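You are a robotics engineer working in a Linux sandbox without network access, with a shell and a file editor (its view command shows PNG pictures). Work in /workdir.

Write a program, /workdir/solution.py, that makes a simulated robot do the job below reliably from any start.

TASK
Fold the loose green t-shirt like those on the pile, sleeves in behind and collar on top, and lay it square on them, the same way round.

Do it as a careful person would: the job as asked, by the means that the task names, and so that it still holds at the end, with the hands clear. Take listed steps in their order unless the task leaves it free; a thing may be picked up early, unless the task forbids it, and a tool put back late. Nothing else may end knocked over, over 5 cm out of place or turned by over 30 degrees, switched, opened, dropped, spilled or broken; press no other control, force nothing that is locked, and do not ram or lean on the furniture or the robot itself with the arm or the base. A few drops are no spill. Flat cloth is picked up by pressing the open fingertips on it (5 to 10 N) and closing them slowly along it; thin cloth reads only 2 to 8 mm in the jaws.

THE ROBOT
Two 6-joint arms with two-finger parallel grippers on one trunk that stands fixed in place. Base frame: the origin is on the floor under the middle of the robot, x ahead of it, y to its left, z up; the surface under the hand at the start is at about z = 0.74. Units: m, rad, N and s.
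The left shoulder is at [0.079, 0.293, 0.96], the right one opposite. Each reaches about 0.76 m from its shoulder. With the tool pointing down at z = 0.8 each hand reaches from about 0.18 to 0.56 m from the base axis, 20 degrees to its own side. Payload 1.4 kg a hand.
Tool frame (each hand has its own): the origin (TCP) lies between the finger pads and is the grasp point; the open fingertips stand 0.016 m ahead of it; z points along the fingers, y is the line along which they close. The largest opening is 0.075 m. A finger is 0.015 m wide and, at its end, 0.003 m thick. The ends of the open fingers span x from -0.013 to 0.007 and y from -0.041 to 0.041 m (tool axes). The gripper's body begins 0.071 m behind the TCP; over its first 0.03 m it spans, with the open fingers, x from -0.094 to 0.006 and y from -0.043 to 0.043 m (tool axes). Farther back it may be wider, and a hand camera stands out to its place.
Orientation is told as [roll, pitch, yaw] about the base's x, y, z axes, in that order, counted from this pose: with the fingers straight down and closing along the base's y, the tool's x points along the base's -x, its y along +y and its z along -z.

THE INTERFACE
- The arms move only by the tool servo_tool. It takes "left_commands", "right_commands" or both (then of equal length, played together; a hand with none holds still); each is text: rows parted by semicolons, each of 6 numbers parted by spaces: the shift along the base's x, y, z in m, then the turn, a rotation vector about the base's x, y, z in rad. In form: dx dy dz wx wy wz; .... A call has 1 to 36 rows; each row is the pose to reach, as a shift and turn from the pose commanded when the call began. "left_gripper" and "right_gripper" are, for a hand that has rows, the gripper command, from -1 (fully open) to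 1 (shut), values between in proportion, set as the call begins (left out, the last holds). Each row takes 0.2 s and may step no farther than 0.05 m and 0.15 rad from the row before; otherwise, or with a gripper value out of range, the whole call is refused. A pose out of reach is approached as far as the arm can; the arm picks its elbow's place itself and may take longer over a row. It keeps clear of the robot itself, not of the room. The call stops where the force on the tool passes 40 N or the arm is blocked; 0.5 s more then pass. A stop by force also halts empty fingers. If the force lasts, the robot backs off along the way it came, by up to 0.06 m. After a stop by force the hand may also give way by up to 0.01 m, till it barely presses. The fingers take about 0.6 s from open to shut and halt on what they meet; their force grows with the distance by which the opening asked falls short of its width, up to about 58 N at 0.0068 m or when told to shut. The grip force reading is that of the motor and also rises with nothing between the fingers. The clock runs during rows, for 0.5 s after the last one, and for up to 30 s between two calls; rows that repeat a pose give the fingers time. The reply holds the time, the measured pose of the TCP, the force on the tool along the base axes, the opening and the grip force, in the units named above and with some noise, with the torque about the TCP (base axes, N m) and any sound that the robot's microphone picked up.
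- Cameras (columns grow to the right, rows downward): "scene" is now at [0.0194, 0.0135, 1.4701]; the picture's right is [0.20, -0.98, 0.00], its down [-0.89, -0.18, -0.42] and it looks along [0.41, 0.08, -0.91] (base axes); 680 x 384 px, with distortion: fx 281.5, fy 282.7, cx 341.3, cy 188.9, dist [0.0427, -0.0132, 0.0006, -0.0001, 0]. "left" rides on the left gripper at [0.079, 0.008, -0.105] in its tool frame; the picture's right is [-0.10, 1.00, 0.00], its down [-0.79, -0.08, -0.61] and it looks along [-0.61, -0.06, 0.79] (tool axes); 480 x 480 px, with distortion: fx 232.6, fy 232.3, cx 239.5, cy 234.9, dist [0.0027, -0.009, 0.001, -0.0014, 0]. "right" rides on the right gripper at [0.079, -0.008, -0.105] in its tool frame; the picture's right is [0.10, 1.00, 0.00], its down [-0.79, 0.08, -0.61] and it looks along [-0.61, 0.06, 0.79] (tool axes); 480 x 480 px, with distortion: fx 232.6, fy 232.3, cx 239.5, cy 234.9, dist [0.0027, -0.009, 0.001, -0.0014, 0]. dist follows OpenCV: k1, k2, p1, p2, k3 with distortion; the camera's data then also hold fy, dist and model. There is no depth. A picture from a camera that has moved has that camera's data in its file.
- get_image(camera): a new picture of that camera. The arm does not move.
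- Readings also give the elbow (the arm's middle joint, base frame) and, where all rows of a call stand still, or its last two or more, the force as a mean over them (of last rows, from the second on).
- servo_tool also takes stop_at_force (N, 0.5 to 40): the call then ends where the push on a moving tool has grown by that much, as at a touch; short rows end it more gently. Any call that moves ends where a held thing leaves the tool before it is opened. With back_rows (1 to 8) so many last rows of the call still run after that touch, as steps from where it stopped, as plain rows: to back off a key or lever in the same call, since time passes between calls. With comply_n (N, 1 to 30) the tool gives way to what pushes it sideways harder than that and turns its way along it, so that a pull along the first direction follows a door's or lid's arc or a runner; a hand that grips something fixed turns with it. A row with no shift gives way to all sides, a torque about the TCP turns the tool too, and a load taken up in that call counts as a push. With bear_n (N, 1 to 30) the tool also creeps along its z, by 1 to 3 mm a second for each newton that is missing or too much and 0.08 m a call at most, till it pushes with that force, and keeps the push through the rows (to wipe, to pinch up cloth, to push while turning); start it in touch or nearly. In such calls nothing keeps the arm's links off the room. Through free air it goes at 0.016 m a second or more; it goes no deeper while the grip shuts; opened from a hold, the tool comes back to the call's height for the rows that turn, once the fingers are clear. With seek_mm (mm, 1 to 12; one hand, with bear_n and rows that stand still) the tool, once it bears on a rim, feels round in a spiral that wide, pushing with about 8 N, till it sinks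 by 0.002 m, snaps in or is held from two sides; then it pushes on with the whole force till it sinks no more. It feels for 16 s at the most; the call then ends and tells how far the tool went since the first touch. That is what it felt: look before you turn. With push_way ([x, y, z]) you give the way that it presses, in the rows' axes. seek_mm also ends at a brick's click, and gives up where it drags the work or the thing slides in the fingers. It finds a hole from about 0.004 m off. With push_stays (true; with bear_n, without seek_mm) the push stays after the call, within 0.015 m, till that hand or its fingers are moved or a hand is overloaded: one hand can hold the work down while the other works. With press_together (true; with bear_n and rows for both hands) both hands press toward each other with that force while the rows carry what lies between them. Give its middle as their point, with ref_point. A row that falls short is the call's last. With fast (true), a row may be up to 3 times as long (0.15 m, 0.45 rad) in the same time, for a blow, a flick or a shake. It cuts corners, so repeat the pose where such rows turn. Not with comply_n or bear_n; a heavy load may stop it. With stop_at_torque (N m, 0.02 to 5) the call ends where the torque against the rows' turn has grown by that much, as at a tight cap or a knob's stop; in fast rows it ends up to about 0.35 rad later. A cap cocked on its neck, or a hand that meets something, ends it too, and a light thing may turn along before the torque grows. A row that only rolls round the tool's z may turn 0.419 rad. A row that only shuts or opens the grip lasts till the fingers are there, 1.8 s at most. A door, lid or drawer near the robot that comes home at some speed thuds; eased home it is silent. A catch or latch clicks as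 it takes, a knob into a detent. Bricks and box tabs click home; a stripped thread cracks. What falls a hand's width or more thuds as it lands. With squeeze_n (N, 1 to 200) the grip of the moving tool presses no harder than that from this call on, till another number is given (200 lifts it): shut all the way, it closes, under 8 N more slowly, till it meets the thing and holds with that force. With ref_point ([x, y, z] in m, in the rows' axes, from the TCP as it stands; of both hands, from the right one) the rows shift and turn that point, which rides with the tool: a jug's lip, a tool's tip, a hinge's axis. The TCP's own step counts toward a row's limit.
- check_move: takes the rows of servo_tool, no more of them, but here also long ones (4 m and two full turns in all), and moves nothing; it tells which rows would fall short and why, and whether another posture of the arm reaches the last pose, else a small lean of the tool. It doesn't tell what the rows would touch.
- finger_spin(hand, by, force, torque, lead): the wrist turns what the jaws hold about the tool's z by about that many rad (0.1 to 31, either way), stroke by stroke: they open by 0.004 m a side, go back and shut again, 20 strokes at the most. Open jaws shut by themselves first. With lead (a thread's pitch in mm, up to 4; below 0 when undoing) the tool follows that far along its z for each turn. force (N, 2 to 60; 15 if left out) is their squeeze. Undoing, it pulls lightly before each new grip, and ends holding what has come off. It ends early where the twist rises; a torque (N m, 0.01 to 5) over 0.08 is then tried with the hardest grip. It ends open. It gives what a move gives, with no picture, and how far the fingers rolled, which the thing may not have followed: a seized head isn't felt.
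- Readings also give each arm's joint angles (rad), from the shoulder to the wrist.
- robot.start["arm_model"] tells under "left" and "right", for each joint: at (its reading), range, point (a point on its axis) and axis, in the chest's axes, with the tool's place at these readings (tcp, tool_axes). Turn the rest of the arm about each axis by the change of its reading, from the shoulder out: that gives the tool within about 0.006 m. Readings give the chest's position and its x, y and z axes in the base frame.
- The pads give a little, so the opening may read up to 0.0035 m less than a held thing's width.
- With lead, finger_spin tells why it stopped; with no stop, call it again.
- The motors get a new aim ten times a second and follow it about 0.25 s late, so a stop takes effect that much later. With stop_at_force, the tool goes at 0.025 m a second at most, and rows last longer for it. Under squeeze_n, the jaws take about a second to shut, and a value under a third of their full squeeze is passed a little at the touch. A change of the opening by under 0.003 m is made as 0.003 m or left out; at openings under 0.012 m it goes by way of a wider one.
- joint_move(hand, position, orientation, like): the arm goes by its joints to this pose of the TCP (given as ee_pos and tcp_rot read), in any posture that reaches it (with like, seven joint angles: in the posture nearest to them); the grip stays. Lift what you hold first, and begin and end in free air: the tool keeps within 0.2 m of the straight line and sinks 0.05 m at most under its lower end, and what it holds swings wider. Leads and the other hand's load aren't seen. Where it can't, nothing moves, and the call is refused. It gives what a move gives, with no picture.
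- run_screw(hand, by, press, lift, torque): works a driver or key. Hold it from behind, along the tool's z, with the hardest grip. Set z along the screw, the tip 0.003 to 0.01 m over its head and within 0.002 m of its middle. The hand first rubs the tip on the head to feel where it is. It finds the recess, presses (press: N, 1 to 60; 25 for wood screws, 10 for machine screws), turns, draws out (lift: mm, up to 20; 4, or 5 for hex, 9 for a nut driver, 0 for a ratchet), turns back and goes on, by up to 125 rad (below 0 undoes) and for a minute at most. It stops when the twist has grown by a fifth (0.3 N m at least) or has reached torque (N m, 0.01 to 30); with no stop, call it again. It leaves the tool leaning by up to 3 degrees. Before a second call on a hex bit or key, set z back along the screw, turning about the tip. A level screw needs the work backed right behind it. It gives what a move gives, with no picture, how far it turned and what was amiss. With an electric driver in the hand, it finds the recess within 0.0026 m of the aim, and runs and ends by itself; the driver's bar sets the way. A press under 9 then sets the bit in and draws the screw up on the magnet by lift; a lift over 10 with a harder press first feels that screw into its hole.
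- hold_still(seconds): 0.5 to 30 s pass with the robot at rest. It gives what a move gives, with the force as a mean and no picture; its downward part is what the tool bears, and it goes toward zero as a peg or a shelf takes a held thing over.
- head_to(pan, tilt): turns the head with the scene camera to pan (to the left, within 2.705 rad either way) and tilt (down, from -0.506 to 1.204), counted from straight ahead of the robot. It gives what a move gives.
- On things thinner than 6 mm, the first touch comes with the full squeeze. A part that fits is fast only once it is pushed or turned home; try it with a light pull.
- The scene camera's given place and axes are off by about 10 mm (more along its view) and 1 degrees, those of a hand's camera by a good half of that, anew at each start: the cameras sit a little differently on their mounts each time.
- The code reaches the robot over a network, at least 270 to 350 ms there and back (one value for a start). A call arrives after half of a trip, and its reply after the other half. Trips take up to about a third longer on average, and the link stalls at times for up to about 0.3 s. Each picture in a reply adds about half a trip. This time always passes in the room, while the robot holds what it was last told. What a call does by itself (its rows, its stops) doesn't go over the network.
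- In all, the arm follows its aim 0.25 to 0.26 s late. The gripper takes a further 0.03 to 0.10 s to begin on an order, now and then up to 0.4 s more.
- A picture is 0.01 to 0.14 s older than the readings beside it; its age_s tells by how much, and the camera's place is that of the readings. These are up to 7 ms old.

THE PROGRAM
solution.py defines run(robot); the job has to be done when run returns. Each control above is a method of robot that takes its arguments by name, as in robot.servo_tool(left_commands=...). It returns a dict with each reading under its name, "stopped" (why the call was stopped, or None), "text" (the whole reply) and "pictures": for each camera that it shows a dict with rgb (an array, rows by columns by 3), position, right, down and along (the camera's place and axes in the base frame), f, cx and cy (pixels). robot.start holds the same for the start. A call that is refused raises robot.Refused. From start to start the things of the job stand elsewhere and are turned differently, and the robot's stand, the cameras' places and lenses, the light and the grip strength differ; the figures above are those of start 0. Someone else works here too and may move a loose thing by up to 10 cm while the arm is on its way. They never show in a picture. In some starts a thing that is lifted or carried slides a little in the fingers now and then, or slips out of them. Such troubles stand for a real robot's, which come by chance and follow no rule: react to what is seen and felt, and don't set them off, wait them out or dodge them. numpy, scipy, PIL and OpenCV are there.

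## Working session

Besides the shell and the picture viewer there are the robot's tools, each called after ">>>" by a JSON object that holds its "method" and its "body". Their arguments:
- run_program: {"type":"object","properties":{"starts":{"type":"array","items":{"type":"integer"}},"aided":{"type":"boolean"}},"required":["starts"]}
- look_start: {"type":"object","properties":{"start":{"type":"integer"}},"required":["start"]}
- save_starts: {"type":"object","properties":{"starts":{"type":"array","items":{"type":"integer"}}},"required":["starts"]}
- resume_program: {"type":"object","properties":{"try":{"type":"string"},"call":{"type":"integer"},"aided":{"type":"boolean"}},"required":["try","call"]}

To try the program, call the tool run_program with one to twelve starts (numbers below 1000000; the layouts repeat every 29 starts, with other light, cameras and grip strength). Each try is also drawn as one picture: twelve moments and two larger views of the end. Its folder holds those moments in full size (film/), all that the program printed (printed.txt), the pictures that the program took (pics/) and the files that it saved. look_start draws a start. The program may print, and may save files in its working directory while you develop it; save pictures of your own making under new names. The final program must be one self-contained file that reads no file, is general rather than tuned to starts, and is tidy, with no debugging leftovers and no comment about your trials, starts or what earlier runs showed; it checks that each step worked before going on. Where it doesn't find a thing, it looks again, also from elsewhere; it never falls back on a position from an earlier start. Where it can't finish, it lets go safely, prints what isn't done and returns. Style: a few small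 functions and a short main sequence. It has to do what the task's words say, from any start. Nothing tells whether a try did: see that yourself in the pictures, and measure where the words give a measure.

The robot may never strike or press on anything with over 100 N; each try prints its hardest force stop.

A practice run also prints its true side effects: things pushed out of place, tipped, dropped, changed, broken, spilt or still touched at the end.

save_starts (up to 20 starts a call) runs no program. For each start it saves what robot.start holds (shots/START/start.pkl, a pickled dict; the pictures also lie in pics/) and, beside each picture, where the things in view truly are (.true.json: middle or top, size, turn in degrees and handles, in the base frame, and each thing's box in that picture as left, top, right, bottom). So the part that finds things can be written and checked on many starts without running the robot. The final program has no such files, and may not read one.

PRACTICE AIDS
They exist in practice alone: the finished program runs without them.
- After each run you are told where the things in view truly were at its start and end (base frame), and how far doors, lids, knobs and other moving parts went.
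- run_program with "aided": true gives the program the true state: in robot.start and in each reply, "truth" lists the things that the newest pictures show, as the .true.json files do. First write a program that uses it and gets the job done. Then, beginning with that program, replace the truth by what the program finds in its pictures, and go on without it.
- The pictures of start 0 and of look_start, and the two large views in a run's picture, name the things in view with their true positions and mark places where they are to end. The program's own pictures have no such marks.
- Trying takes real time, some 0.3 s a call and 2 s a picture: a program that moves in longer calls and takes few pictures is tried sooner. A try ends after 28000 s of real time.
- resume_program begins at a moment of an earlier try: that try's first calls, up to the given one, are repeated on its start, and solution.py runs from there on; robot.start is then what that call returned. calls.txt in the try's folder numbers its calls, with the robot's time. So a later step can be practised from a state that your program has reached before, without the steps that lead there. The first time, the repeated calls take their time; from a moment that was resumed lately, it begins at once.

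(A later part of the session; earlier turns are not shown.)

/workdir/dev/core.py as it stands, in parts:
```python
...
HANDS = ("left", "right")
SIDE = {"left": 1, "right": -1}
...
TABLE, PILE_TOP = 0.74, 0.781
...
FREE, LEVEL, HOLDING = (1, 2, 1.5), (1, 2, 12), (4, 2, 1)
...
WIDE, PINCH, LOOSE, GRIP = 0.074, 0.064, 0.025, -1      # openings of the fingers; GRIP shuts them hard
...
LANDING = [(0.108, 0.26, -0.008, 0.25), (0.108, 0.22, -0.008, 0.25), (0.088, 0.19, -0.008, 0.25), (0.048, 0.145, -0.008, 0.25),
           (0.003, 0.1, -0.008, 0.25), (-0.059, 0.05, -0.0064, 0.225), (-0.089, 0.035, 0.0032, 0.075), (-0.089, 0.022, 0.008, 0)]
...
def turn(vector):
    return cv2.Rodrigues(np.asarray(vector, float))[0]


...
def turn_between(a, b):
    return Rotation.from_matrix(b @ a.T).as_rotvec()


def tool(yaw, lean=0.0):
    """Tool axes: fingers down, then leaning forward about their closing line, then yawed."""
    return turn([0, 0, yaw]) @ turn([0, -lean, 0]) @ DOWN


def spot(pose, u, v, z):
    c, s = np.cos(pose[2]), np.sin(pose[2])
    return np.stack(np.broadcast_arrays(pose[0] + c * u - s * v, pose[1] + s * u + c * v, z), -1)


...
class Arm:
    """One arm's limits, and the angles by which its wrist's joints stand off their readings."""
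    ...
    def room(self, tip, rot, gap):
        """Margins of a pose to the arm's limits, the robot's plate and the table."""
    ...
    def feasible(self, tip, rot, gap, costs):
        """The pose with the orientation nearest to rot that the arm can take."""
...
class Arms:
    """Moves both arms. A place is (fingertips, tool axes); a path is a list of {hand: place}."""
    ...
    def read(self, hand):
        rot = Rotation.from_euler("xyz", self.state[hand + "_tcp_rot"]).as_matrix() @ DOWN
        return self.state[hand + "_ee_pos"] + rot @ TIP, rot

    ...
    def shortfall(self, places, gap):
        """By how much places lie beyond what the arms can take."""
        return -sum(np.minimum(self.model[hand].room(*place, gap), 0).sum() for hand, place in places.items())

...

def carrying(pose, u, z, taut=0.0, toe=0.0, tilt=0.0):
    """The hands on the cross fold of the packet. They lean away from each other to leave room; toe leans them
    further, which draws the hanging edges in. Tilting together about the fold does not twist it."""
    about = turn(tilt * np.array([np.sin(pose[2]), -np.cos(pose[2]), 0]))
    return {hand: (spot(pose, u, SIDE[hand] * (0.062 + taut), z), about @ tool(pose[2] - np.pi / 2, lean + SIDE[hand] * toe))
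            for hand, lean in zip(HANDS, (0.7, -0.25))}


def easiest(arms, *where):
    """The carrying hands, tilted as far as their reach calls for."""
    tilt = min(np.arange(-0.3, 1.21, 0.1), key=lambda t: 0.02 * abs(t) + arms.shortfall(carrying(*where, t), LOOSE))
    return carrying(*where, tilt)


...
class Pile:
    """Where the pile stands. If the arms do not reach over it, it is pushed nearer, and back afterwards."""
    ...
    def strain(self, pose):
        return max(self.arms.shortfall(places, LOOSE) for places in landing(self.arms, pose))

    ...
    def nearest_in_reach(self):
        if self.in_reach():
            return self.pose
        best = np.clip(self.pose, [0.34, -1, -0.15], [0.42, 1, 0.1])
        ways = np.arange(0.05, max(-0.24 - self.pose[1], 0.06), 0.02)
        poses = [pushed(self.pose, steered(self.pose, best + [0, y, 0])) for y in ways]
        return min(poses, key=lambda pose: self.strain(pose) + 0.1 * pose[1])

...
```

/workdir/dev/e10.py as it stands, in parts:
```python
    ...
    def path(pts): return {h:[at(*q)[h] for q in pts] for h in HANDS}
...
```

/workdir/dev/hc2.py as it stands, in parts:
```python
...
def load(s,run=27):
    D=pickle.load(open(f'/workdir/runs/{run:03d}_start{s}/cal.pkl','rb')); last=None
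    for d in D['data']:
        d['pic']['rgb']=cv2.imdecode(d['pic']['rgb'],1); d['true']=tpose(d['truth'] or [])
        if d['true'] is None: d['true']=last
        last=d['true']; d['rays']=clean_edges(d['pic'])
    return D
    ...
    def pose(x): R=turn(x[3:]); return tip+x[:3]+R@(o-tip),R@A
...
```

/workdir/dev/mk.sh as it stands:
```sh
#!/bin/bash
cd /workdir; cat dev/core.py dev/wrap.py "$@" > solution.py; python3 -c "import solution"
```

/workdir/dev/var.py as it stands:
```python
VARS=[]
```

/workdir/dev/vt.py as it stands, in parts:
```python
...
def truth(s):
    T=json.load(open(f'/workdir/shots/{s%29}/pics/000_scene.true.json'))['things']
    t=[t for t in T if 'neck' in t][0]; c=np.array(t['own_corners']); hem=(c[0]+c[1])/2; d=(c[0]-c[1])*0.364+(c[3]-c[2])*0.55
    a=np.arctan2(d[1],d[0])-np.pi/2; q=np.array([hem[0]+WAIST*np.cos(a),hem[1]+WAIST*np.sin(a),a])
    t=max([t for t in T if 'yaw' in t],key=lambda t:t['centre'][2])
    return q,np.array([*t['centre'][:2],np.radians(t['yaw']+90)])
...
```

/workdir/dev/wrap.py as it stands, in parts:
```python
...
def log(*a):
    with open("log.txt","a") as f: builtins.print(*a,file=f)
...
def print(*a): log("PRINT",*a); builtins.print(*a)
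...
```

View /workdir/dev/m1.png

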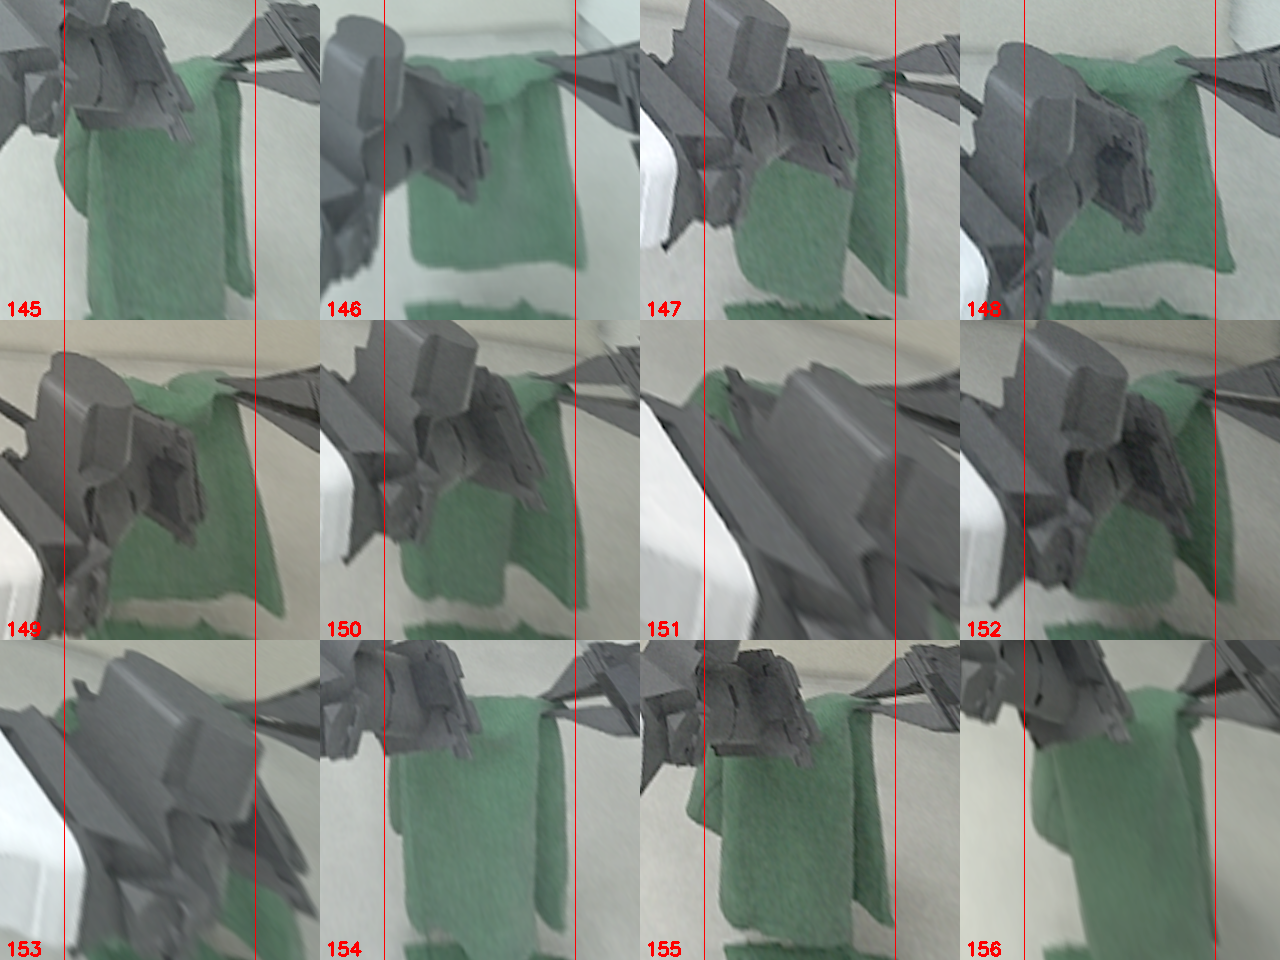

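```bash
cd /workdir/dev; cat > hd.py <<'E'
import sys,ast,re,glob,numpy as np; sys.path.insert(0,'/workdir/dev')
def tips(l): return [np.array(x.split(),float) for x in re.findall(r'[lr] n\d+ \[([^\]]*)\]',l)]
W={145:216,146:215,147:212,148:246,149:240,150:215,151:243,152:218,153:228,154:212,155:233,156:210}
for d in sorted(sum([glob.glob(f'/workdir/runs/{int(r):03d}_*') for r in sys.argv[1:]],[])):
    A=open(d+'/log.txt').read().split('\n'); L=[l for l in A if ' servo' in l and ('pick_up' in l or 'lay_on' in l) and 'withdraw' not in l and len(tips(l))==2]
    i=[k for k,l in enumerate(L) if 'pick_up/hover' in l][-1]; row=''
    for l in L[i:]:
        a,b=tips(l); row+=' %s %3.0f/%3.0f'%(l.split()[2].split('/')[-1][:5],np.hypot(*(a-b)[:2])*1000,(a-b)[2]*1000)
    off=[l for l in A if 'offsets' in l]
    print(d[-3:],W.get(int(d.split('start')[1])),row,re.sub(r'array|[(),]','',off[0][11:]) if off else '')
E
python3 hd.py 40
```

```text
145 216  hover 133/ -2 press 136/  2 stay 129/  2 stay 119/  3 pick_ 130/  8 lay_o 103/ -1 lay_o 121/ -3 stay 124/ -6 [[ 1.4 -0.5 -0.1] [-1.5 -0.3 -5. ]]
146 215  hover 130/ -4 press 130/  0 stay 121/  1 stay 110/  1 pick_ 127/  0 lay_o 113/ -4 lay_o 134/  0 stay 137/ -4 [[ 1.1  1.1 -1.1] [ 0.8 -1.2 -1.9]]
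147 212  hover 122/-16 press 119/-13 stay 111/ -8 stay  99/ -9 pick_ 118/-21 lay_o 114/-19 lay_o 143/ -7 stay 146/ -8 [[-0.9 -1.1 -3.9] [ 0.8 -0.2  3. ]]
148 246  hover 129/ -9 press 125/-10 stay 116/ -5 stay 106/ -5 pick_ 124/-11 lay_o 112/-20 lay_o 141/ -8 stay 144/ -7 [[-1.6  0.7 -4. ] [ 1.9 -0.1 -0. ]]
149 240  hover 123/ -8 press 128/ -6 stay 118/ -5 stay 107/ -5 pick_ 125/ -5 lay_o 109/ -8 lay_o 130/ -3 stay 128/  0 [[-0.9 -1.5 -1.6] [ 1.6 -1.7 -1.2]]
150 215  hover 129/ -5 press 126/ -3 stay 115/ -1 stay 107/ -1 pick_ 127/-13 lay_o 123/-14 lay_o 154/  2 stay 157/ -1 [[ 7.5  2.5 -0.2] [-0.8 -1.8  3.8]]
151 243  hover 135/  0 press 135/  6 stay 125/  7 stay 114/  8 pick_ 129/ 16 lay_o 104/  9 lay_o 114/ -6 stay 111/ -4 [[-1.1 -0.6  0.4] [ 0.8  0.9 -6.2]]
152 218  hover 119/  0 press 119/  1 stay 109/  7 stay  99/  7 pick_ 120/  8 lay_o 107/  6 lay_o 122/ 11 stay 129/  5 [[-1.6 -1.4  2.1] [-0.4 -1.9 -0.4]]
153 228  hover 129/  0 press 122/  7 stay 114/  8 stay 103/  8 pick_ 126/  6 lay_o 118/  6 lay_o 132/ 10 stay 138/  5 [[2.3 0.3 2.5] [-4.6 -0.9  0.8]]
154 212  hover 128/-12 press 128/ -7 stay 117/ -9 stay 107/ -9 pick_ 125/-19 lay_o 131/-23 lay_o 160/ -5 stay 162/ -6 [[ 0.6  0.4 -4. ] [-4.6  0.5  3. ]]
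155 233  hover 127/  8 press 129/  8 stay 121/ 12 stay 110/ 13 pick_ 130/ 20 lay_o 103/ 19 lay_o 116/  7 stay 116/  7 [[ 2.6 -0.9  3.2] [ 0.2 -1.  -4. ]]
156 210  hover 122/ -6 press 121/ -5 stay 115/ -1 stay 103/  0 pick_ 119/ -3 lay_o 107/ -5 lay_o 127/  4 stay 131/  4 [[-0.3 -2.1 -0.6] [-1.3 -0.3  1.1]]
```

```bash
cd /workdir/dev; cat > tl.py <<'E'
import sys,ast,re,glob,numpy as np; sys.path.insert(0,'/workdir/dev')
from core import *
W={145:216,146:215,147:212,148:246,149:240,150:215,151:243,152:218,153:228,154:212,155:233,156:210,117:0,118:0,119:250,138:250,140:250}
class Rb: start={}
for d in sorted(sum([glob.glob(f'/workdir/runs/{int(r):03d}_*') for r in sys.argv[1:]],[])):
    L=open(d+'/log.txt').read().split('\n'); i=[i for i,l in enumerate(L) if 'pinch/stay' in l][-1]
    m=[m for m in [re.match(r"   fit \['PILE'\] \[\s*(\S+)\s+(\S+)\s*\] (\S+) seen (\S+)",l) for l in L[:i]] if m][-1]; p=np.array([float(m[1]),float(m[2]),np.radians(float(m[3]))])
    a=Arms(Rb); off=[l for l in L if 'offsets' in l]
    if off: o=np.radians(np.array(re.findall(r'-?\d+\.\d*',off[0]),float)).reshape(2,3); a.model={h:Arm(h,x) for h,x in zip(HANDS,o)}
    row=''
    for u,z,taut,toe in [LANDING[k] for k in (0,2,4,7)]:
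        w=(p,u,PILE_TOP+z,taut,toe); t=min(np.arange(-0.3,1.21,0.1),key=lambda t:0.02*abs(t)+a.shortfall(carrying(*w,t),LOOSE)); c=carrying(*w,t)
        dev=[turn([0,0,-p[2]])@turn_between(c[h][1],a.model[h].feasible(*c[h],0.015,HOLDING)[1]) for h in HANDS]
        row+=' | t%4.1f'%t+' L%3.0f%4.0f%4.0f'%tuple(np.degrees(dev[0]))+' R%3.0f%4.0f%4.0f'%tuple(np.degrees(dev[1]))
    print(d[-3:],W.get(int(d.split('start')[1]),'   '),p.round(2),row)
E
python3 tl.py 40 38
```

```text
117 0 [ 0.45 -0.31 -0.06]  | t 1.2 L -1  -3   0 R  0   0   0 | t 0.9 L -0  -2   0 R  0   0   0 | t 0.2 L -0  -4   1 R  0   0   0 | t 0.0 L  0   0   0 R  0   0   0
118 0 [ 0.43 -0.3   0.24]  | t 0.8 L -0  -2   0 R  0   0   0 | t 0.5 L  0   0   0 R  0   0   0 | t 0.0 L  0   0   0 R -0  -1  -0 | t 0.0 L  0   0   0 R  0   0   0
119 250 [ 0.42 -0.34  0.03]  | t 1.2 L -1  -2   0 R  0   0   0 | t 0.8 L -1  -5   1 R  0   0   0 | t 0.2 L -0  -3   1 R  0   0   0 | t 0.0 L -0  -1   0 R  0   0   0
123     [ 0.42 -0.34  0.23]  | t 1.0 L -1  -3   0 R  0   0   0 | t 0.6 L -1  -5   1 R  0   0   0 | t 0.1 L  0   0   0 R  0   0   0 | t 0.0 L -0  -1   0 R  0   0   0
124     [ 0.39 -0.35  0.35]  | t 0.9 L -1  -4   0 R  0   0   0 | t 0.6 L -1  -2   0 R  0   0   0 | t 0.2 L  0   0   0 R  0   0   0 | t 0.0 L -2   0  -0 R  0   0   0
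126     [ 0.4 -0.3  0.1]  | t 0.8 L -0  -1   0 R  0   0   0 | t 0.4 L -1  -4   1 R  0   0   0 | t 0.0 L  0   0   0 R  0   0   0 | t 0.0 L  0   0   0 R  0   0   0
127     [ 0.31 -0.26  0.21]  | t 0.4 L  0   0   0 R  0   0   0 | t 0.1 L  0   0   0 R  0   0   0 | t 0.0 L  0   0   0 R  0   0   0 | t-0.3 L  0   0   0 R  0   0   0
129     [ 0.31 -0.39  0.  ]  | t 1.1 L -1  -2   0 R  0   0   0 | t 0.7 L -1  -5   0 R  0   0   0 | t 0.0 L -1  -4   1 R  0   0   0 | t-0.1 L -1  -1   0 R  0   0   0
130     [ 0.36 -0.36 -0.12]  | t 1.1 L -1  -4   0 R  0   0   0 | t 0.8 L -1  -4   0 R  0   0   0 | t 0.2 L -0  -1   0 R  0   0   0 | t 0.0 L  0   0   0 R  0   0   0
133     [ 0.4  -0.31 -0.11]  | t 0.9 L -1  -4   0 R  0   0   0 | t 0.7 L -0  -1   0 R  0   0   0 | t 0.0 L -0  -3   1 R  0   0   0 | t 0.0 L  0   0   0 R  0   0   0
138 250 [ 0.35 -0.37  0.18]  | t 0.9 L -1  -5   0 R  0   0   0 | t 0.6 L -1  -3   0 R  0   0   0 | t 0.0 L  0   0   0 R  0   0   0 | t 0.0 L -0  -1   0 R  0   0   0
140 250 [ 0.41 -0.35 -0.02]  | t 1.2 L -1  -6   0 R  0   0   0 | t 0.9 L -1  -5   0 R  0   0   0 | t 0.3 L -0  -2   0 R  0   0   0 | t 0.0 L -0  -4   0 R  0   0   0
145 216 [ 0.3  -0.33  0.08]  | t 0.6 L  0   0   0 R  0   0   0 | t 0.3 L  0   0   0 R  0   0   0 | t 0.0 L  0   0   0 R  0   0   0 | t-0.2 L  0   0   0 R  0   0   0
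146 215 [ 0.44 -0.32 -0.06]  | t 1.2 L -1  -3   0 R  0   0   0 | t 0.9 L -0  -2   0 R  0   0   0 | t 0.2 L -0  -4   1 R  0   0   0 | t 0.0 L  0   0   0 R  0   0   0
147 212 [ 0.43 -0.3   0.24]  | t 0.9 L -1  -3   0 R  0   0   0 | t 0.5 L -1  -5   1 R  0   0   0 | t 0.0 L  0   0   0 R  0   0   0 | t 0.0 L  0   0   0 R  0   0   0
148 246 [ 0.42 -0.34  0.02]  | t 1.2 L -2  -6   0 R  0   0   0 | t 1.0 L -1  -2   0 R  0   0   0 | t 0.3 L -1  -3   1 R  0   0   0 | t 0.0 L -1  -5   1 R  0   0   0
149 240 [ 0.42 -0.35  0.08]  | t 1.2 L -1  -4   0 R  0   0   0 | t 0.9 L -1  -3   0 R  0   0   0 | t 0.2 L -1  -4   1 R  0   0   0 | t 0.0 L -1  -4   1 R  0   0   0
150 215 [ 0.42 -0.34  0.23]  | t 0.9 L -1  -2   0 R  0   0   0 | t 0.5 L -1  -4   1 R  0   0   0 | t 0.0 L  0   0   0 R  0   0   0 | t 0.0 L  0   0   0 R  0   0   0
151 243 [ 0.36 -0.36  0.4 ]  | t 1.0 L  0   0   0 R  0   0   0 | t 0.7 L  0   0   0 R  0  -0  -0 | t 0.3 L  0   0   0 R -0  -0  -0 | t-0.1 L -2   3  -0 R  0   0   0
152 218 [ 0.42 -0.33  0.23]  | t 1.0 L -1  -3   0 R  0   0   0 | t 0.6 L -1  -4   0 R  0   0   0 | t 0.1 L  0   0   0 R  0   0   0 | t 0.0 L -0  -1   0 R  0   0   0
153 228 [ 0.39 -0.35  0.35]  | t 0.9 L -1  -2   0 R  0   0   0 | t 0.6 L  0   0   0 R  0   0   0 | t 0.2 L  0   0   0 R  0   0   0 | t 0.0 L -1   0  -0 R  0   0   0
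154 212 [ 0.32 -0.3  -0.07]  | t 0.6 L -0  -2   0 R  0   0   0 | t 0.3 L -0  -1   0 R  0   0   0 | t 0.0 L  0   0   0 R  0   0   0 | t 0.0 L  0   0   0 R  0   0   0
155 233 [ 0.4 -0.3  0.1]  | t 0.7 L -1  -3   0 R  0   0   0 | t 0.4 L -0  -1   0 R  0   0   0 | t 0.0 L  0   0   0 R  0   0   0 | t 0.0 L  0   0   0 R  0   0   0
156 210 [ 0.31 -0.25  0.23]  | t 0.4 L  0   0   0 R  0   0   0 | t 0.1 L  0   0   0 R  0   0   0 | t 0.0 L  0   0   0 R  0   0   0 | t-0.3 L -0   0  -0 R  0   0   0
```

```bash
cd /workdir/dev; cp core.py core_040.py; python3 - <<'E'
s=open('core.py').read()
a=s.index('def carrying('); b=s.index('def easiest(')
s=s[:a]+'''def carrying(pose, u, z, taut=0.0, toe=0.0, tilt=0.0):
    """The hands on the cross fold of the packet. They lean away from each other to leave room. Tilting together
    about the fold does not twist it; toe bends its ends down, which draws the hanging edges in."""
    return {hand: (spot(pose, u, SIDE[hand] * (0.062 + taut), z),
                   turn([0, 0, pose[2] + SIDE[hand] * toe * CUP]) @ turn([-SIDE[hand] * toe, 0, 0]) @ turn([0, -tilt, 0]) @ tool(-np.pi / 2, lean))
            for hand, lean in zip(HANDS, (0.7, -0.25))}


CUP = 0


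'''+s[b:]
open('core.py','w').write(s)
E
python3 - <<'E'
import sys; sys.path.insert(0,'/workdir/dev')
import core,core_040 as o,numpy as np,vt
p=np.array([0.4,-0.3,0.3])
for w in ((0.1,1,0,0.25,0),(0.1,1,0,0,1.0)):
    a,b=core.carrying(p,*w),o.carrying(p,*w); print([np.abs(a[h][1]-b[h][1]).max().round(5) for h in a])
class Rb: start={}
import pickle; OFF=pickle.load(open('/workdir/dev/off.pkl','rb'))
for n in range(29):
    r=[]
    for m in (o,core):
        A=m.Arms(Rb); A.model={h:m.Arm(h,OFF[n][i]) for i,h in enumerate(m.HANDS)}; P=m.Pile(A,None,vt.truth(n)[1]); q=P.nearest_in_reach(); r.append('%.3f %s'%(P.strain(P.pose),(q-P.pose).round(2)))
    print(n,*r,sep=' | ')
E
```

```text
[np.float64(0.0), np.float64(0.0)]
[np.float64(0.0), np.float64(0.0)]
0 | 0.048 [0.02 0.07 0.  ] | 0.048 [0.01 0.05 0.  ]
1 | 0.001 [0. 0. 0.] | 0.002 [0. 0. 0.]
2 | 0.001 [0. 0. 0.] | 0.001 [0. 0. 0.]
3 | 0.002 [0. 0. 0.] | 0.004 [0. 0. 0.]
4 | 0.210 [-0.01  0.13 -0.27] | 0.146 [-0.01  0.13 -0.27]
5 | 0.001 [0. 0. 0.] | 0.001 [0. 0. 0.]
6 | 0.067 [-0.01  0.05 -0.14] | 0.045 [-0.01  0.05 -0.14]
7 | 0.002 [0. 0. 0.] | 0.002 [0. 0. 0.]
8 | 0.121 [-0.01  0.07 -0.2 ] | 0.065 [-0.01  0.07 -0.2 ]
9 | 0.001 [0. 0. 0.] | 0.001 [0. 0. 0.]
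10 | 0.001 [0. 0. 0.] | 0.001 [0. 0. 0.]
11 | 0.107 [-0.    0.13 -0.35] | 0.107 [-0.01  0.11 -0.3 ]
12 | 0.015 [0. 0. 0.] | 0.001 [0. 0. 0.]
13 | 0.055 [0.02 0.05 0.  ] | 0.055 [0.02 0.05 0.  ]
14 | 0.167 [0.   0.19 0.04] | 0.169 [0.   0.17 0.04]
15 | 0.000 [0. 0. 0.] | 0.001 [0. 0. 0.]
16 | 0.057 [-0.    0.07  0.01] | 0.052 [-0.    0.07  0.01]
17 | 0.002 [0. 0. 0.] | 0.002 [0. 0. 0.]
18 | 0.156 [ 0.01  0.08 -0.23] | 0.156 [ 0.01  0.08 -0.23]
19 | 0.066 [0.   0.07 0.2 ] | 0.057 [0.   0.05 0.15]
20 | 0.041 [-0.02  0.05  0.  ] | 0.037 [-0.02  0.05  0.  ]
21 | 0.001 [0. 0. 0.] | -0.000 [0. 0. 0.]
22 | 0.002 [0. 0. 0.] | 0.003 [0. 0. 0.]
23 | 0.100 [-0.04  0.09 -0.07] | 0.110 [-0.04  0.11 -0.07]
24 | 0.003 [0. 0. 0.] | 0.004 [0. 0. 0.]
25 | 0.003 [0. 0. 0.] | 0.007 [0. 0. 0.]
26 | 0.041 [ 0.01  0.05 -0.13] | 0.036 [ 0.01  0.05 -0.13]
27 | 0.004 [0. 0. 0.] | 0.001 [0. 0. 0.]
28 | 0.080 [-0.    0.07 -0.2 ] | 0.080 [-0.    0.07 -0.2 ]
```

```bash
cd /workdir/dev; ./mk.sh dev/var.py
```

```text
(no output)
```

>>> {"method": "run_program", "body": {"starts": [146,148,149,151,153,155,152,119,138,140,129,130], "aided": true}}

```text
start 146: the program ran to its end; ended at 185 s after 67 calls; force stops 0; side effects: none; picture: runs/041_start146/film.png
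truly, at the start (base frame, m): green t-shirt middle [0.553, 0.142, 0.742], its own corners (two of the hem, then the upper outer ends) [[0.28, 0.304, 0.742], [0.308, -0.06, 0.743], [0.7, -0.122, 0.743], [0.659, 0.425, 0.743]], the middle of its top edge [0.776, 0.158, 0.742], 100% lying open; folded green t-shirt middle [0.444, -0.317, 0.771], turned -94.0 degrees; folded green t-shirt middle [0.438, -0.311, 0.75], turned -97.0 degrees
truly, at the end (base frame, m): green t-shirt middle [0.441, -0.319, 0.798], its own corners (two of the hem, then the upper outer ends) [[0.552, -0.274, 0.795], [0.546, -0.378, 0.783], [0.512, -0.302, 0.791], [0.486, -0.345, 0.786]], the middle of its top edge [0.562, -0.325, 0.781], 27% lying open; folded green t-shirt middle [0.444, -0.317, 0.771], turned -94.0 degrees; folded green t-shirt middle [0.438, -0.311, 0.75], turned -97.0 degrees

start 148: the program ran to its end; ended at 185 s after 67 calls; force stops 0; side effects: none; picture: runs/041_start148/film.png
truly, at the start (base frame, m): green t-shirt middle [0.448, 0.156, 0.742], its own corners (two of the hem, then the upper outer ends) [[0.181, 0.327, 0.742], [0.197, -0.037, 0.743], [0.587, -0.112, 0.743], [0.563, 0.436, 0.743]], the middle of its top edge [0.672, 0.166, 0.742], 100% lying open; folded green t-shirt middle [0.418, -0.345, 0.771], turned -89.0 degrees; folded green t-shirt middle [0.412, -0.339, 0.75], turned -91.0 degrees
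truly, at the end (base frame, m): green t-shirt middle [0.419, -0.345, 0.797], its own corners (two of the hem, then the upper outer ends) [[0.528, -0.317, 0.786], [0.502, -0.366, 0.794], [0.483, -0.311, 0.812], [0.472, -0.352, 0.802]], the middle of its top edge [0.537, -0.338, 0.78], 27% lying open; folded green t-shirt middle [0.418, -0.345, 0.771], turned -89.0 degrees; folded green t-shirt middle [0.412, -0.339, 0.75], turned -91.0 degrees

start 149: the program ran to its end; ended at 221 s after 79 calls; force stops 0; side effects: none; picture: runs/041_start149/film.png
truly, at the start (base frame, m): green t-shirt middle [0.513, -0.018, 0.742], its own corners (two of the hem, then the upper outer ends) [[0.248, 0.156, 0.742], [0.259, -0.208, 0.743], [0.648, -0.288, 0.743], [0.631, 0.26, 0.743]], the middle of its top edge [0.737, -0.011, 0.742], 100% lying open
truly, at the end (base frame, m): green t-shirt middle [0.448, -0.469, 0.797], its own corners (two of the hem, then the upper outer ends) [[0.536, -0.361, 0.787], [0.578, -0.511, 0.792], [0.503, -0.424, 0.796], [0.484, -0.467, 0.786]], the middle of its top edge [0.558, -0.424, 0.78], 27% lying open; folded green t-shirt middle [0.445, -0.47, 0.771], turned -73.0 degrees; folded green t-shirt middle [0.437, -0.471, 0.75], turned -74.0 degrees

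start 151: the program ran to its end; ended at 216 s after 79 calls; force stops 0; side effects: none; picture: runs/041_start151/film.png
truly, at the start (base frame, m): green t-shirt middle [0.486, 0.037, 0.742], its own corners (two of the hem, then the upper outer ends) [[0.193, 0.158, 0.742], [0.272, -0.198, 0.743], [0.669, -0.203, 0.743], [0.55, 0.332, 0.743]], the middle of its top edge [0.704, 0.086, 0.742], 100% lying open; folded green t-shirt middle [0.365, -0.396, 0.771], turned -60.0 degrees; folded green t-shirt middle [0.357, -0.394, 0.75], turned -63.0 degrees
truly, at the end (base frame, m): green t-shirt middle [0.388, -0.397, 0.799], its own corners (two of the hem, then the upper outer ends) [[0.451, -0.32, 0.791], [0.488, -0.379, 0.786], [0.424, -0.333, 0.812], [0.454, -0.393, 0.803]], the middle of its top edge [0.493, -0.341, 0.777], 26% lying open; folded green t-shirt middle [0.384, -0.395, 0.771], turned -62.0 degrees; folded green t-shirt middle [0.376, -0.397, 0.75], turned -64.0 degrees

start 153: the program ran to its end; ended at 217 s after 80 calls; force stops 0; side effects: none; picture: runs/041_start153/film.png
truly, at the start (base frame, m): green t-shirt middle [0.469, 0.054, 0.742], its own corners (two of the hem, then the upper outer ends) [[0.215, 0.243, 0.742], [0.204, -0.121, 0.743], [0.588, -0.224, 0.743], [0.604, 0.324, 0.743]], the middle of its top edge [0.693, 0.047, 0.742], 100% lying open; folded green t-shirt middle [0.398, -0.412, 0.771], turned -60.0 degrees; folded green t-shirt middle [0.39, -0.41, 0.75], turned -63.0 degrees
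truly, at the end (base frame, m): green t-shirt middle [0.418, -0.407, 0.797], its own corners (two of the hem, then the upper outer ends) [[0.475, -0.326, 0.789], [0.505, -0.382, 0.801], [0.455, -0.354, 0.81], [0.467, -0.384, 0.796]], the middle of its top edge [0.53, -0.358, 0.78], 27% lying open; folded green t-shirt middle [0.418, -0.406, 0.771], turned -61.0 degrees; folded green t-shirt middle [0.41, -0.408, 0.75], turned -63.0 degrees

start 155: the program ran to its end; ended at 180 s after 67 calls; force stops 0; side effects: none; picture: runs/041_start155/film.png
truly, at the start (base frame, m): green t-shirt middle [0.493, 0.094, 0.742], its own corners (two of the hem, then the upper outer ends) [[0.205, 0.229, 0.742], [0.269, -0.131, 0.743], [0.666, -0.154, 0.743], [0.57, 0.387, 0.743]], the middle of its top edge [0.713, 0.134, 0.742], 100% lying open; folded green t-shirt middle [0.402, -0.302, 0.771], turned -84.0 degrees; folded green t-shirt middle [0.396, -0.297, 0.75], turned -87.0 degrees
truly, at the end (base frame, m): green t-shirt middle [0.409, -0.298, 0.799], its own corners (two of the hem, then the upper outer ends) [[0.478, -0.217, 0.794], [0.498, -0.315, 0.8], [0.479, -0.268, 0.808], [0.472, -0.302, 0.797]], the middle of its top edge [0.525, -0.286, 0.774], 28% lying open; folded green t-shirt middle [0.402, -0.302, 0.771], turned -84.0 degrees; folded green t-shirt middle [0.396, -0.297, 0.75], turned -87.0 degrees

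start 152: the program ran to its end; ended at 184 s after 67 calls; force stops 0; side effects: none; picture: runs/041_start152/film.png
truly, at the start (base frame, m): green t-shirt middle [0.555, 0.085, 0.742], its own corners (two of the hem, then the upper outer ends) [[0.284, 0.251, 0.742], [0.307, -0.113, 0.743], [0.699, -0.181, 0.743], [0.664, 0.367, 0.743]], the middle of its top edge [0.779, 0.099, 0.742], 100% lying open; folded green t-shirt middle [0.423, -0.335, 0.771], turned -77.0 degrees; folded green t-shirt middle [0.416, -0.331, 0.75], turned -80.0 degrees
truly, at the end (base frame, m): green t-shirt middle [0.425, -0.344, 0.797], its own corners (two of the hem, then the upper outer ends) [[0.518, -0.297, 0.791], [0.532, -0.365, 0.786], [0.467, -0.286, 0.803], [0.476, -0.33, 0.786]], the middle of its top edge [0.546, -0.327, 0.78], 27% lying open; folded green t-shirt middle [0.423, -0.335, 0.771], turned -77.0 degrees; folded green t-shirt middle [0.416, -0.331, 0.75], turned -80.0 degrees

start 119: the program ran to its end; ended at 179 s after 67 calls; force stops 0; side effects: none; picture: runs/041_start119/film.png
truly, at the start (base frame, m): green t-shirt middle [0.448, 0.156, 0.742], its own corners (two of the hem, then the upper outer ends) [[0.181, 0.327, 0.742], [0.197, -0.037, 0.743], [0.587, -0.112, 0.743], [0.563, 0.436, 0.743]], the middle of its top edge [0.672, 0.166, 0.742], 100% lying open; folded green t-shirt middle [0.418, -0.345, 0.771], turned -89.0 degrees; folded green t-shirt middle [0.412, -0.339, 0.75], turned -91.0 degrees
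truly, at the end (base frame, m): green t-shirt middle [0.414, -0.343, 0.798], its own corners (two of the hem, then the upper outer ends) [[0.51, -0.31, 0.786], [0.512, -0.347, 0.792], [0.454, -0.298, 0.806], [0.463, -0.332, 0.786]], the middle of its top edge [0.533, -0.357, 0.787], 26% lying open; folded green t-shirt middle [0.418, -0.345, 0.771], turned -89.0 degrees; folded green t-shirt middle [0.412, -0.339, 0.75], turned -91.0 degrees

start 138: the program ran to its end; ended at 189 s after 68 calls; force stops 0; side effects: none; picture: runs/041_start138/film.png
truly, at the start (base frame, m): green t-shirt middle [0.446, 0.082, 0.742], its own corners (two of the hem, then the upper outer ends) [[0.205, 0.288, 0.742], [0.17, -0.075, 0.743], [0.546, -0.203, 0.743], [0.599, 0.343, 0.743]], the middle of its top edge [0.669, 0.06, 0.742], 100% lying open; folded green t-shirt middle [0.355, -0.37, 0.771], turned -80.0 degrees; folded green t-shirt middle [0.348, -0.366, 0.75], turned -83.0 degrees
truly, at the end (base frame, m): green t-shirt middle [0.361, -0.369, 0.798], its own corners (two of the hem, then the upper outer ends) [[0.451, -0.305, 0.789], [0.467, -0.378, 0.79], [0.407, -0.327, 0.807], [0.42, -0.357, 0.791]], the middle of its top edge [0.477, -0.367, 0.778], 27% lying open; folded green t-shirt middle [0.355, -0.37, 0.771], turned -80.0 degrees; folded green t-shirt middle [0.348, -0.366, 0.75], turned -83.0 degrees

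start 140: the program ran to its end; ended at 190 s after 67 calls; force stops 0; side effects: none; picture: runs/041_start140/film.png
truly, at the start (base frame, m): green t-shirt middle [0.495, 0.101, 0.742], its own corners (two of the hem, then the upper outer ends) [[0.215, 0.25, 0.742], [0.259, -0.112, 0.743], [0.654, -0.156, 0.743], [0.587, 0.389, 0.743]], the middle of its top edge [0.717, 0.128, 0.742], 100% lying open; folded green t-shirt middle [0.411, -0.358, 0.771], turned -91.0 degrees; folded green t-shirt middle [0.405, -0.352, 0.75], turned -94.0 degrees
truly, at the end (base frame, m): green t-shirt middle [0.406, -0.355, 0.797], its own corners (two of the hem, then the upper outer ends) [[0.506, -0.317, 0.795], [0.512, -0.369, 0.798], [0.46, -0.319, 0.802], [0.459, -0.367, 0.791]], the middle of its top edge [0.523, -0.376, 0.793], 26% lying open; folded green t-shirt middle [0.411, -0.358, 0.771], turned -92.0 degrees; folded green t-shirt middle [0.405, -0.352, 0.75], turned -94.0 degrees

start 129: the program ran to its end; ended at 217 s after 80 calls; force stops 0; side effects: none; picture: runs/041_start129/film.png
truly, at the start (base frame, m): green t-shirt middle [0.475, -0.047, 0.742], its own corners (two of the hem, then the upper outer ends) [[0.182, 0.076, 0.742], [0.26, -0.281, 0.743], [0.657, -0.288, 0.743], [0.54, 0.248, 0.743]], the middle of its top edge [0.694, 0.0, 0.742], 100% lying open; folded green t-shirt middle [0.288, -0.448, 0.771], turned -90.0 degrees; folded green t-shirt middle [0.282, -0.443, 0.75], turned -93.0 degrees
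truly, at the end (base frame, m): green t-shirt middle [0.295, -0.452, 0.795], its own corners (two of the hem, then the upper outer ends) [[0.389, -0.415, 0.791], [0.392, -0.548, 0.787], [0.37, -0.43, 0.793], [0.356, -0.449, 0.786]], the middle of its top edge [0.415, -0.469, 0.783], 29% lying open; folded green t-shirt middle [0.299, -0.456, 0.771], turned -91.0 degrees; folded green t-shirt middle [0.292, -0.452, 0.75], turned -94.0 degrees

start 130: the program ran to its end; ended at 229 s after 81 calls; force stops 0; side effects: none; picture: runs/041_start130/film.png
truly, at the start (base frame, m): green t-shirt middle [0.47, -0.07, 0.742], its own corners (two of the hem, then the upper outer ends) [[0.201, 0.099, 0.742], [0.22, -0.265, 0.743], [0.61, -0.337, 0.743], [0.583, 0.211, 0.743]], the middle of its top edge [0.694, -0.058, 0.742], 100% lying open; folded green t-shirt middle [0.36, -0.545, 0.771], turned -101.0 degrees; folded green t-shirt middle [0.355, -0.538, 0.75], turned -104.0 degrees
truly, at the end (base frame, m): green t-shirt middle [0.343, -0.548, 0.797], its own corners (two of the hem, then the upper outer ends) [[0.442, -0.53, 0.789], [0.418, -0.634, 0.801], [0.417, -0.552, 0.795], [0.382, -0.582, 0.787]], the middle of its top edge [0.461, -0.561, 0.776], 27% lying open; folded green t-shirt middle [0.34, -0.543, 0.771], turned -101.0 degrees; folded green t-shirt middle [0.334, -0.54, 0.75], turned -103.0 degrees
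```

```bash
cd /workdir/dev; python3 end.py 41 146 148 149 151 153 155 152 119 138 140 129 130; python3 st.py 41; grep -H "PRINT" ../runs/041*/log.txt | cut -c12-
```

```text
146 c (  -3   -2  17) top 41 neck ( 118    0   0) hem ( 105   50  14) ( 106  -54   2) slv -45 | v@-80  112/ -97 @0  114/-102 @75  110/-107 far 114
148 c (   1   -0  16) top 41 neck ( 119    5  -1) hem ( 110   26   5) (  84  -22  13) slv -41 | v@-80  116/-103 @0  120/ -98 @75  123/-100 far 121
149 c (   3    0  16) top 44 neck ( 122   11  -1) hem ( 119   78   6) ( 115  -78  11) slv -36 | v@-80  128/-106 @0  131/-112 @75  129/-116 far 127
151 c (   3   -4  18) top 45 neck ( 122   -3  -4) hem (  94   35  10) (  99  -35   5) slv -67 | v@-80  124/ -92 @0  127/-102 @75  130/-103 far 122
153 c (  -0   -1  16) top 40 neck ( 121  -12  -1) hem (  89   42   8) (  88  -21  20) slv -32 | v@-80  124/-110 @0  128/-110 @75  132/-104 far 121
155 c (   7    3  18) top 42 neck ( 124    3  -7) hem (  84   77  13) (  94  -23  19) slv -33 | v@-80  118/-100 @0  119/ -98 @75  123/-104 far 121
152 c (  -0   -9  16) top 44 neck ( 122  -20  -1) hem ( 101   16  10) (  99  -54   5) slv -45 | v@-80  120/-105 @0  123/-120 @75  116/-116 far 112
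119 c (  -4    2  17) top 41 neck ( 115  -14   6) hem (  93   33   5) (  94   -4  11) slv -34 | v@-80  118/-103 @0  121/ -97 @75  113/ -97 far 116
138 c (   6   -0  17) top 41 neck ( 121  -18  -3) hem ( 106   47   8) ( 109  -27   9) slv -32 | v@-80  122/-104 @0  125/ -98 @75  125/ -94 far 122
140 c (  -5    3  16) top 43 neck ( 113  -14  12) hem (  94   44  14) ( 101   -7  17) slv -48 | v@-80  118/ -94 @0  121/ -92 @75  113/ -95 far 113
129 c (  -4    4  14) top 40 neck ( 116  -11   2) hem (  89   43  10) (  95  -90   6) slv -19 | v@-80  121/ -87 @0  127/-103 @75  134/-124 far 119
130 c (   4   -4  16) top 46 neck ( 122    5  -5) hem (  98   32   8) (  94  -74  20) slv -36 | v@-80  121/-105 @0  124/-113 @75  120/-123 far 116
041/119 gap 7.8 6.8 | ov 113 hem  49 nk  -7 | ov  29 hem  38 nk -15 u: nk 144 slv  97 144 hem 108 121 z: nk 65 hem 45 47 | ov  34 hem  37 nk -14
041/129 gap 7.6 8.4 | ov 107 hem  56 nk -19 | ov  21 hem 123 nk -18 u: nk 145 slv 104 119 hem 112 117 z: nk 44 hem 36 25 | ov  19 hem 133 nk -10
041/130 gap 7.4 7.4 | ov 110 hem  64 nk  11 | ov  46 hem  97 nk  -2 u: nk 143 slv 128 141 hem 123 127 z: nk 52 hem 28 32 | ov  37 hem 106 nk   7
041/138 gap 7.4 8.3 | ov 117 hem  47 nk -12 | ov  31 hem  60 nk -15 u: nk 136 slv  99 132 hem 118 133 z: nk 56 hem 32 43 | ov  32 hem  75 nk -18
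041/140 gap 7.6 6.8 | ov 109 hem  49 nk  -1 | ov  54 hem  49 nk  -1 u: nk 148 slv 115 135 hem 116 124 z: nk 66 hem 33 45 | ov  48 hem  52 nk -14
041/146 gap 6.8 7.6 | ov 102 hem  58 nk  -7 | ov  40 hem  95 nk -15 u: nk 139 slv 112 139 hem 124 126 z: nk 60 hem 34 42 | ov  45 hem 104 nk   0
041/148 gap 7.8 7.8 | ov 100 hem  64 nk   4 | ov  38 hem  57 nk  -6 u: nk 139 slv 111 145 hem 127 106 z: nk 55 hem 29 53 | ov  41 hem  49 nk   5
041/149 gap 8.2 7.5 | ov  96 hem  68 nk  -2 | ov  38 hem 129 nk   5 u: nk 151 slv 113 147 hem 140 135 z: nk 63 hem 18 40 | ov  35 hem 155 nk  10
041/151 gap 6.6 6.2 | ov 118 hem  30 nk  -3 | ov  66 hem  69 nk -15 u: nk 142 slv 119 121 hem 102 120 z: nk 50 hem 26 37 | ov  68 hem  69 nk  -2
041/152 gap 8.4 7.2 | ov 108 hem  52 nk  -7 | ov  42 hem  62 nk -35 u: nk 147 slv 112 146 hem 120 136 z: nk 63 hem 30 44 | ov  45 hem  69 nk -20
041/153 gap 6.5 7.1 | ov  99 hem  61 nk  -6 | ov  24 hem  68 nk  -6 u: nk 146 slv 101 127 hem 116 129 z: nk 55 hem 32 40 | ov  32 hem  63 nk -12
041/155 gap 6.8 7.2 | ov 100 hem  59 nk   3 | ov  35 hem  92 nk   1 u: nk 137 slv 117 132 hem 111 121 z: nk 46 hem 25 39 | ov  33 hem 100 nk   3
```

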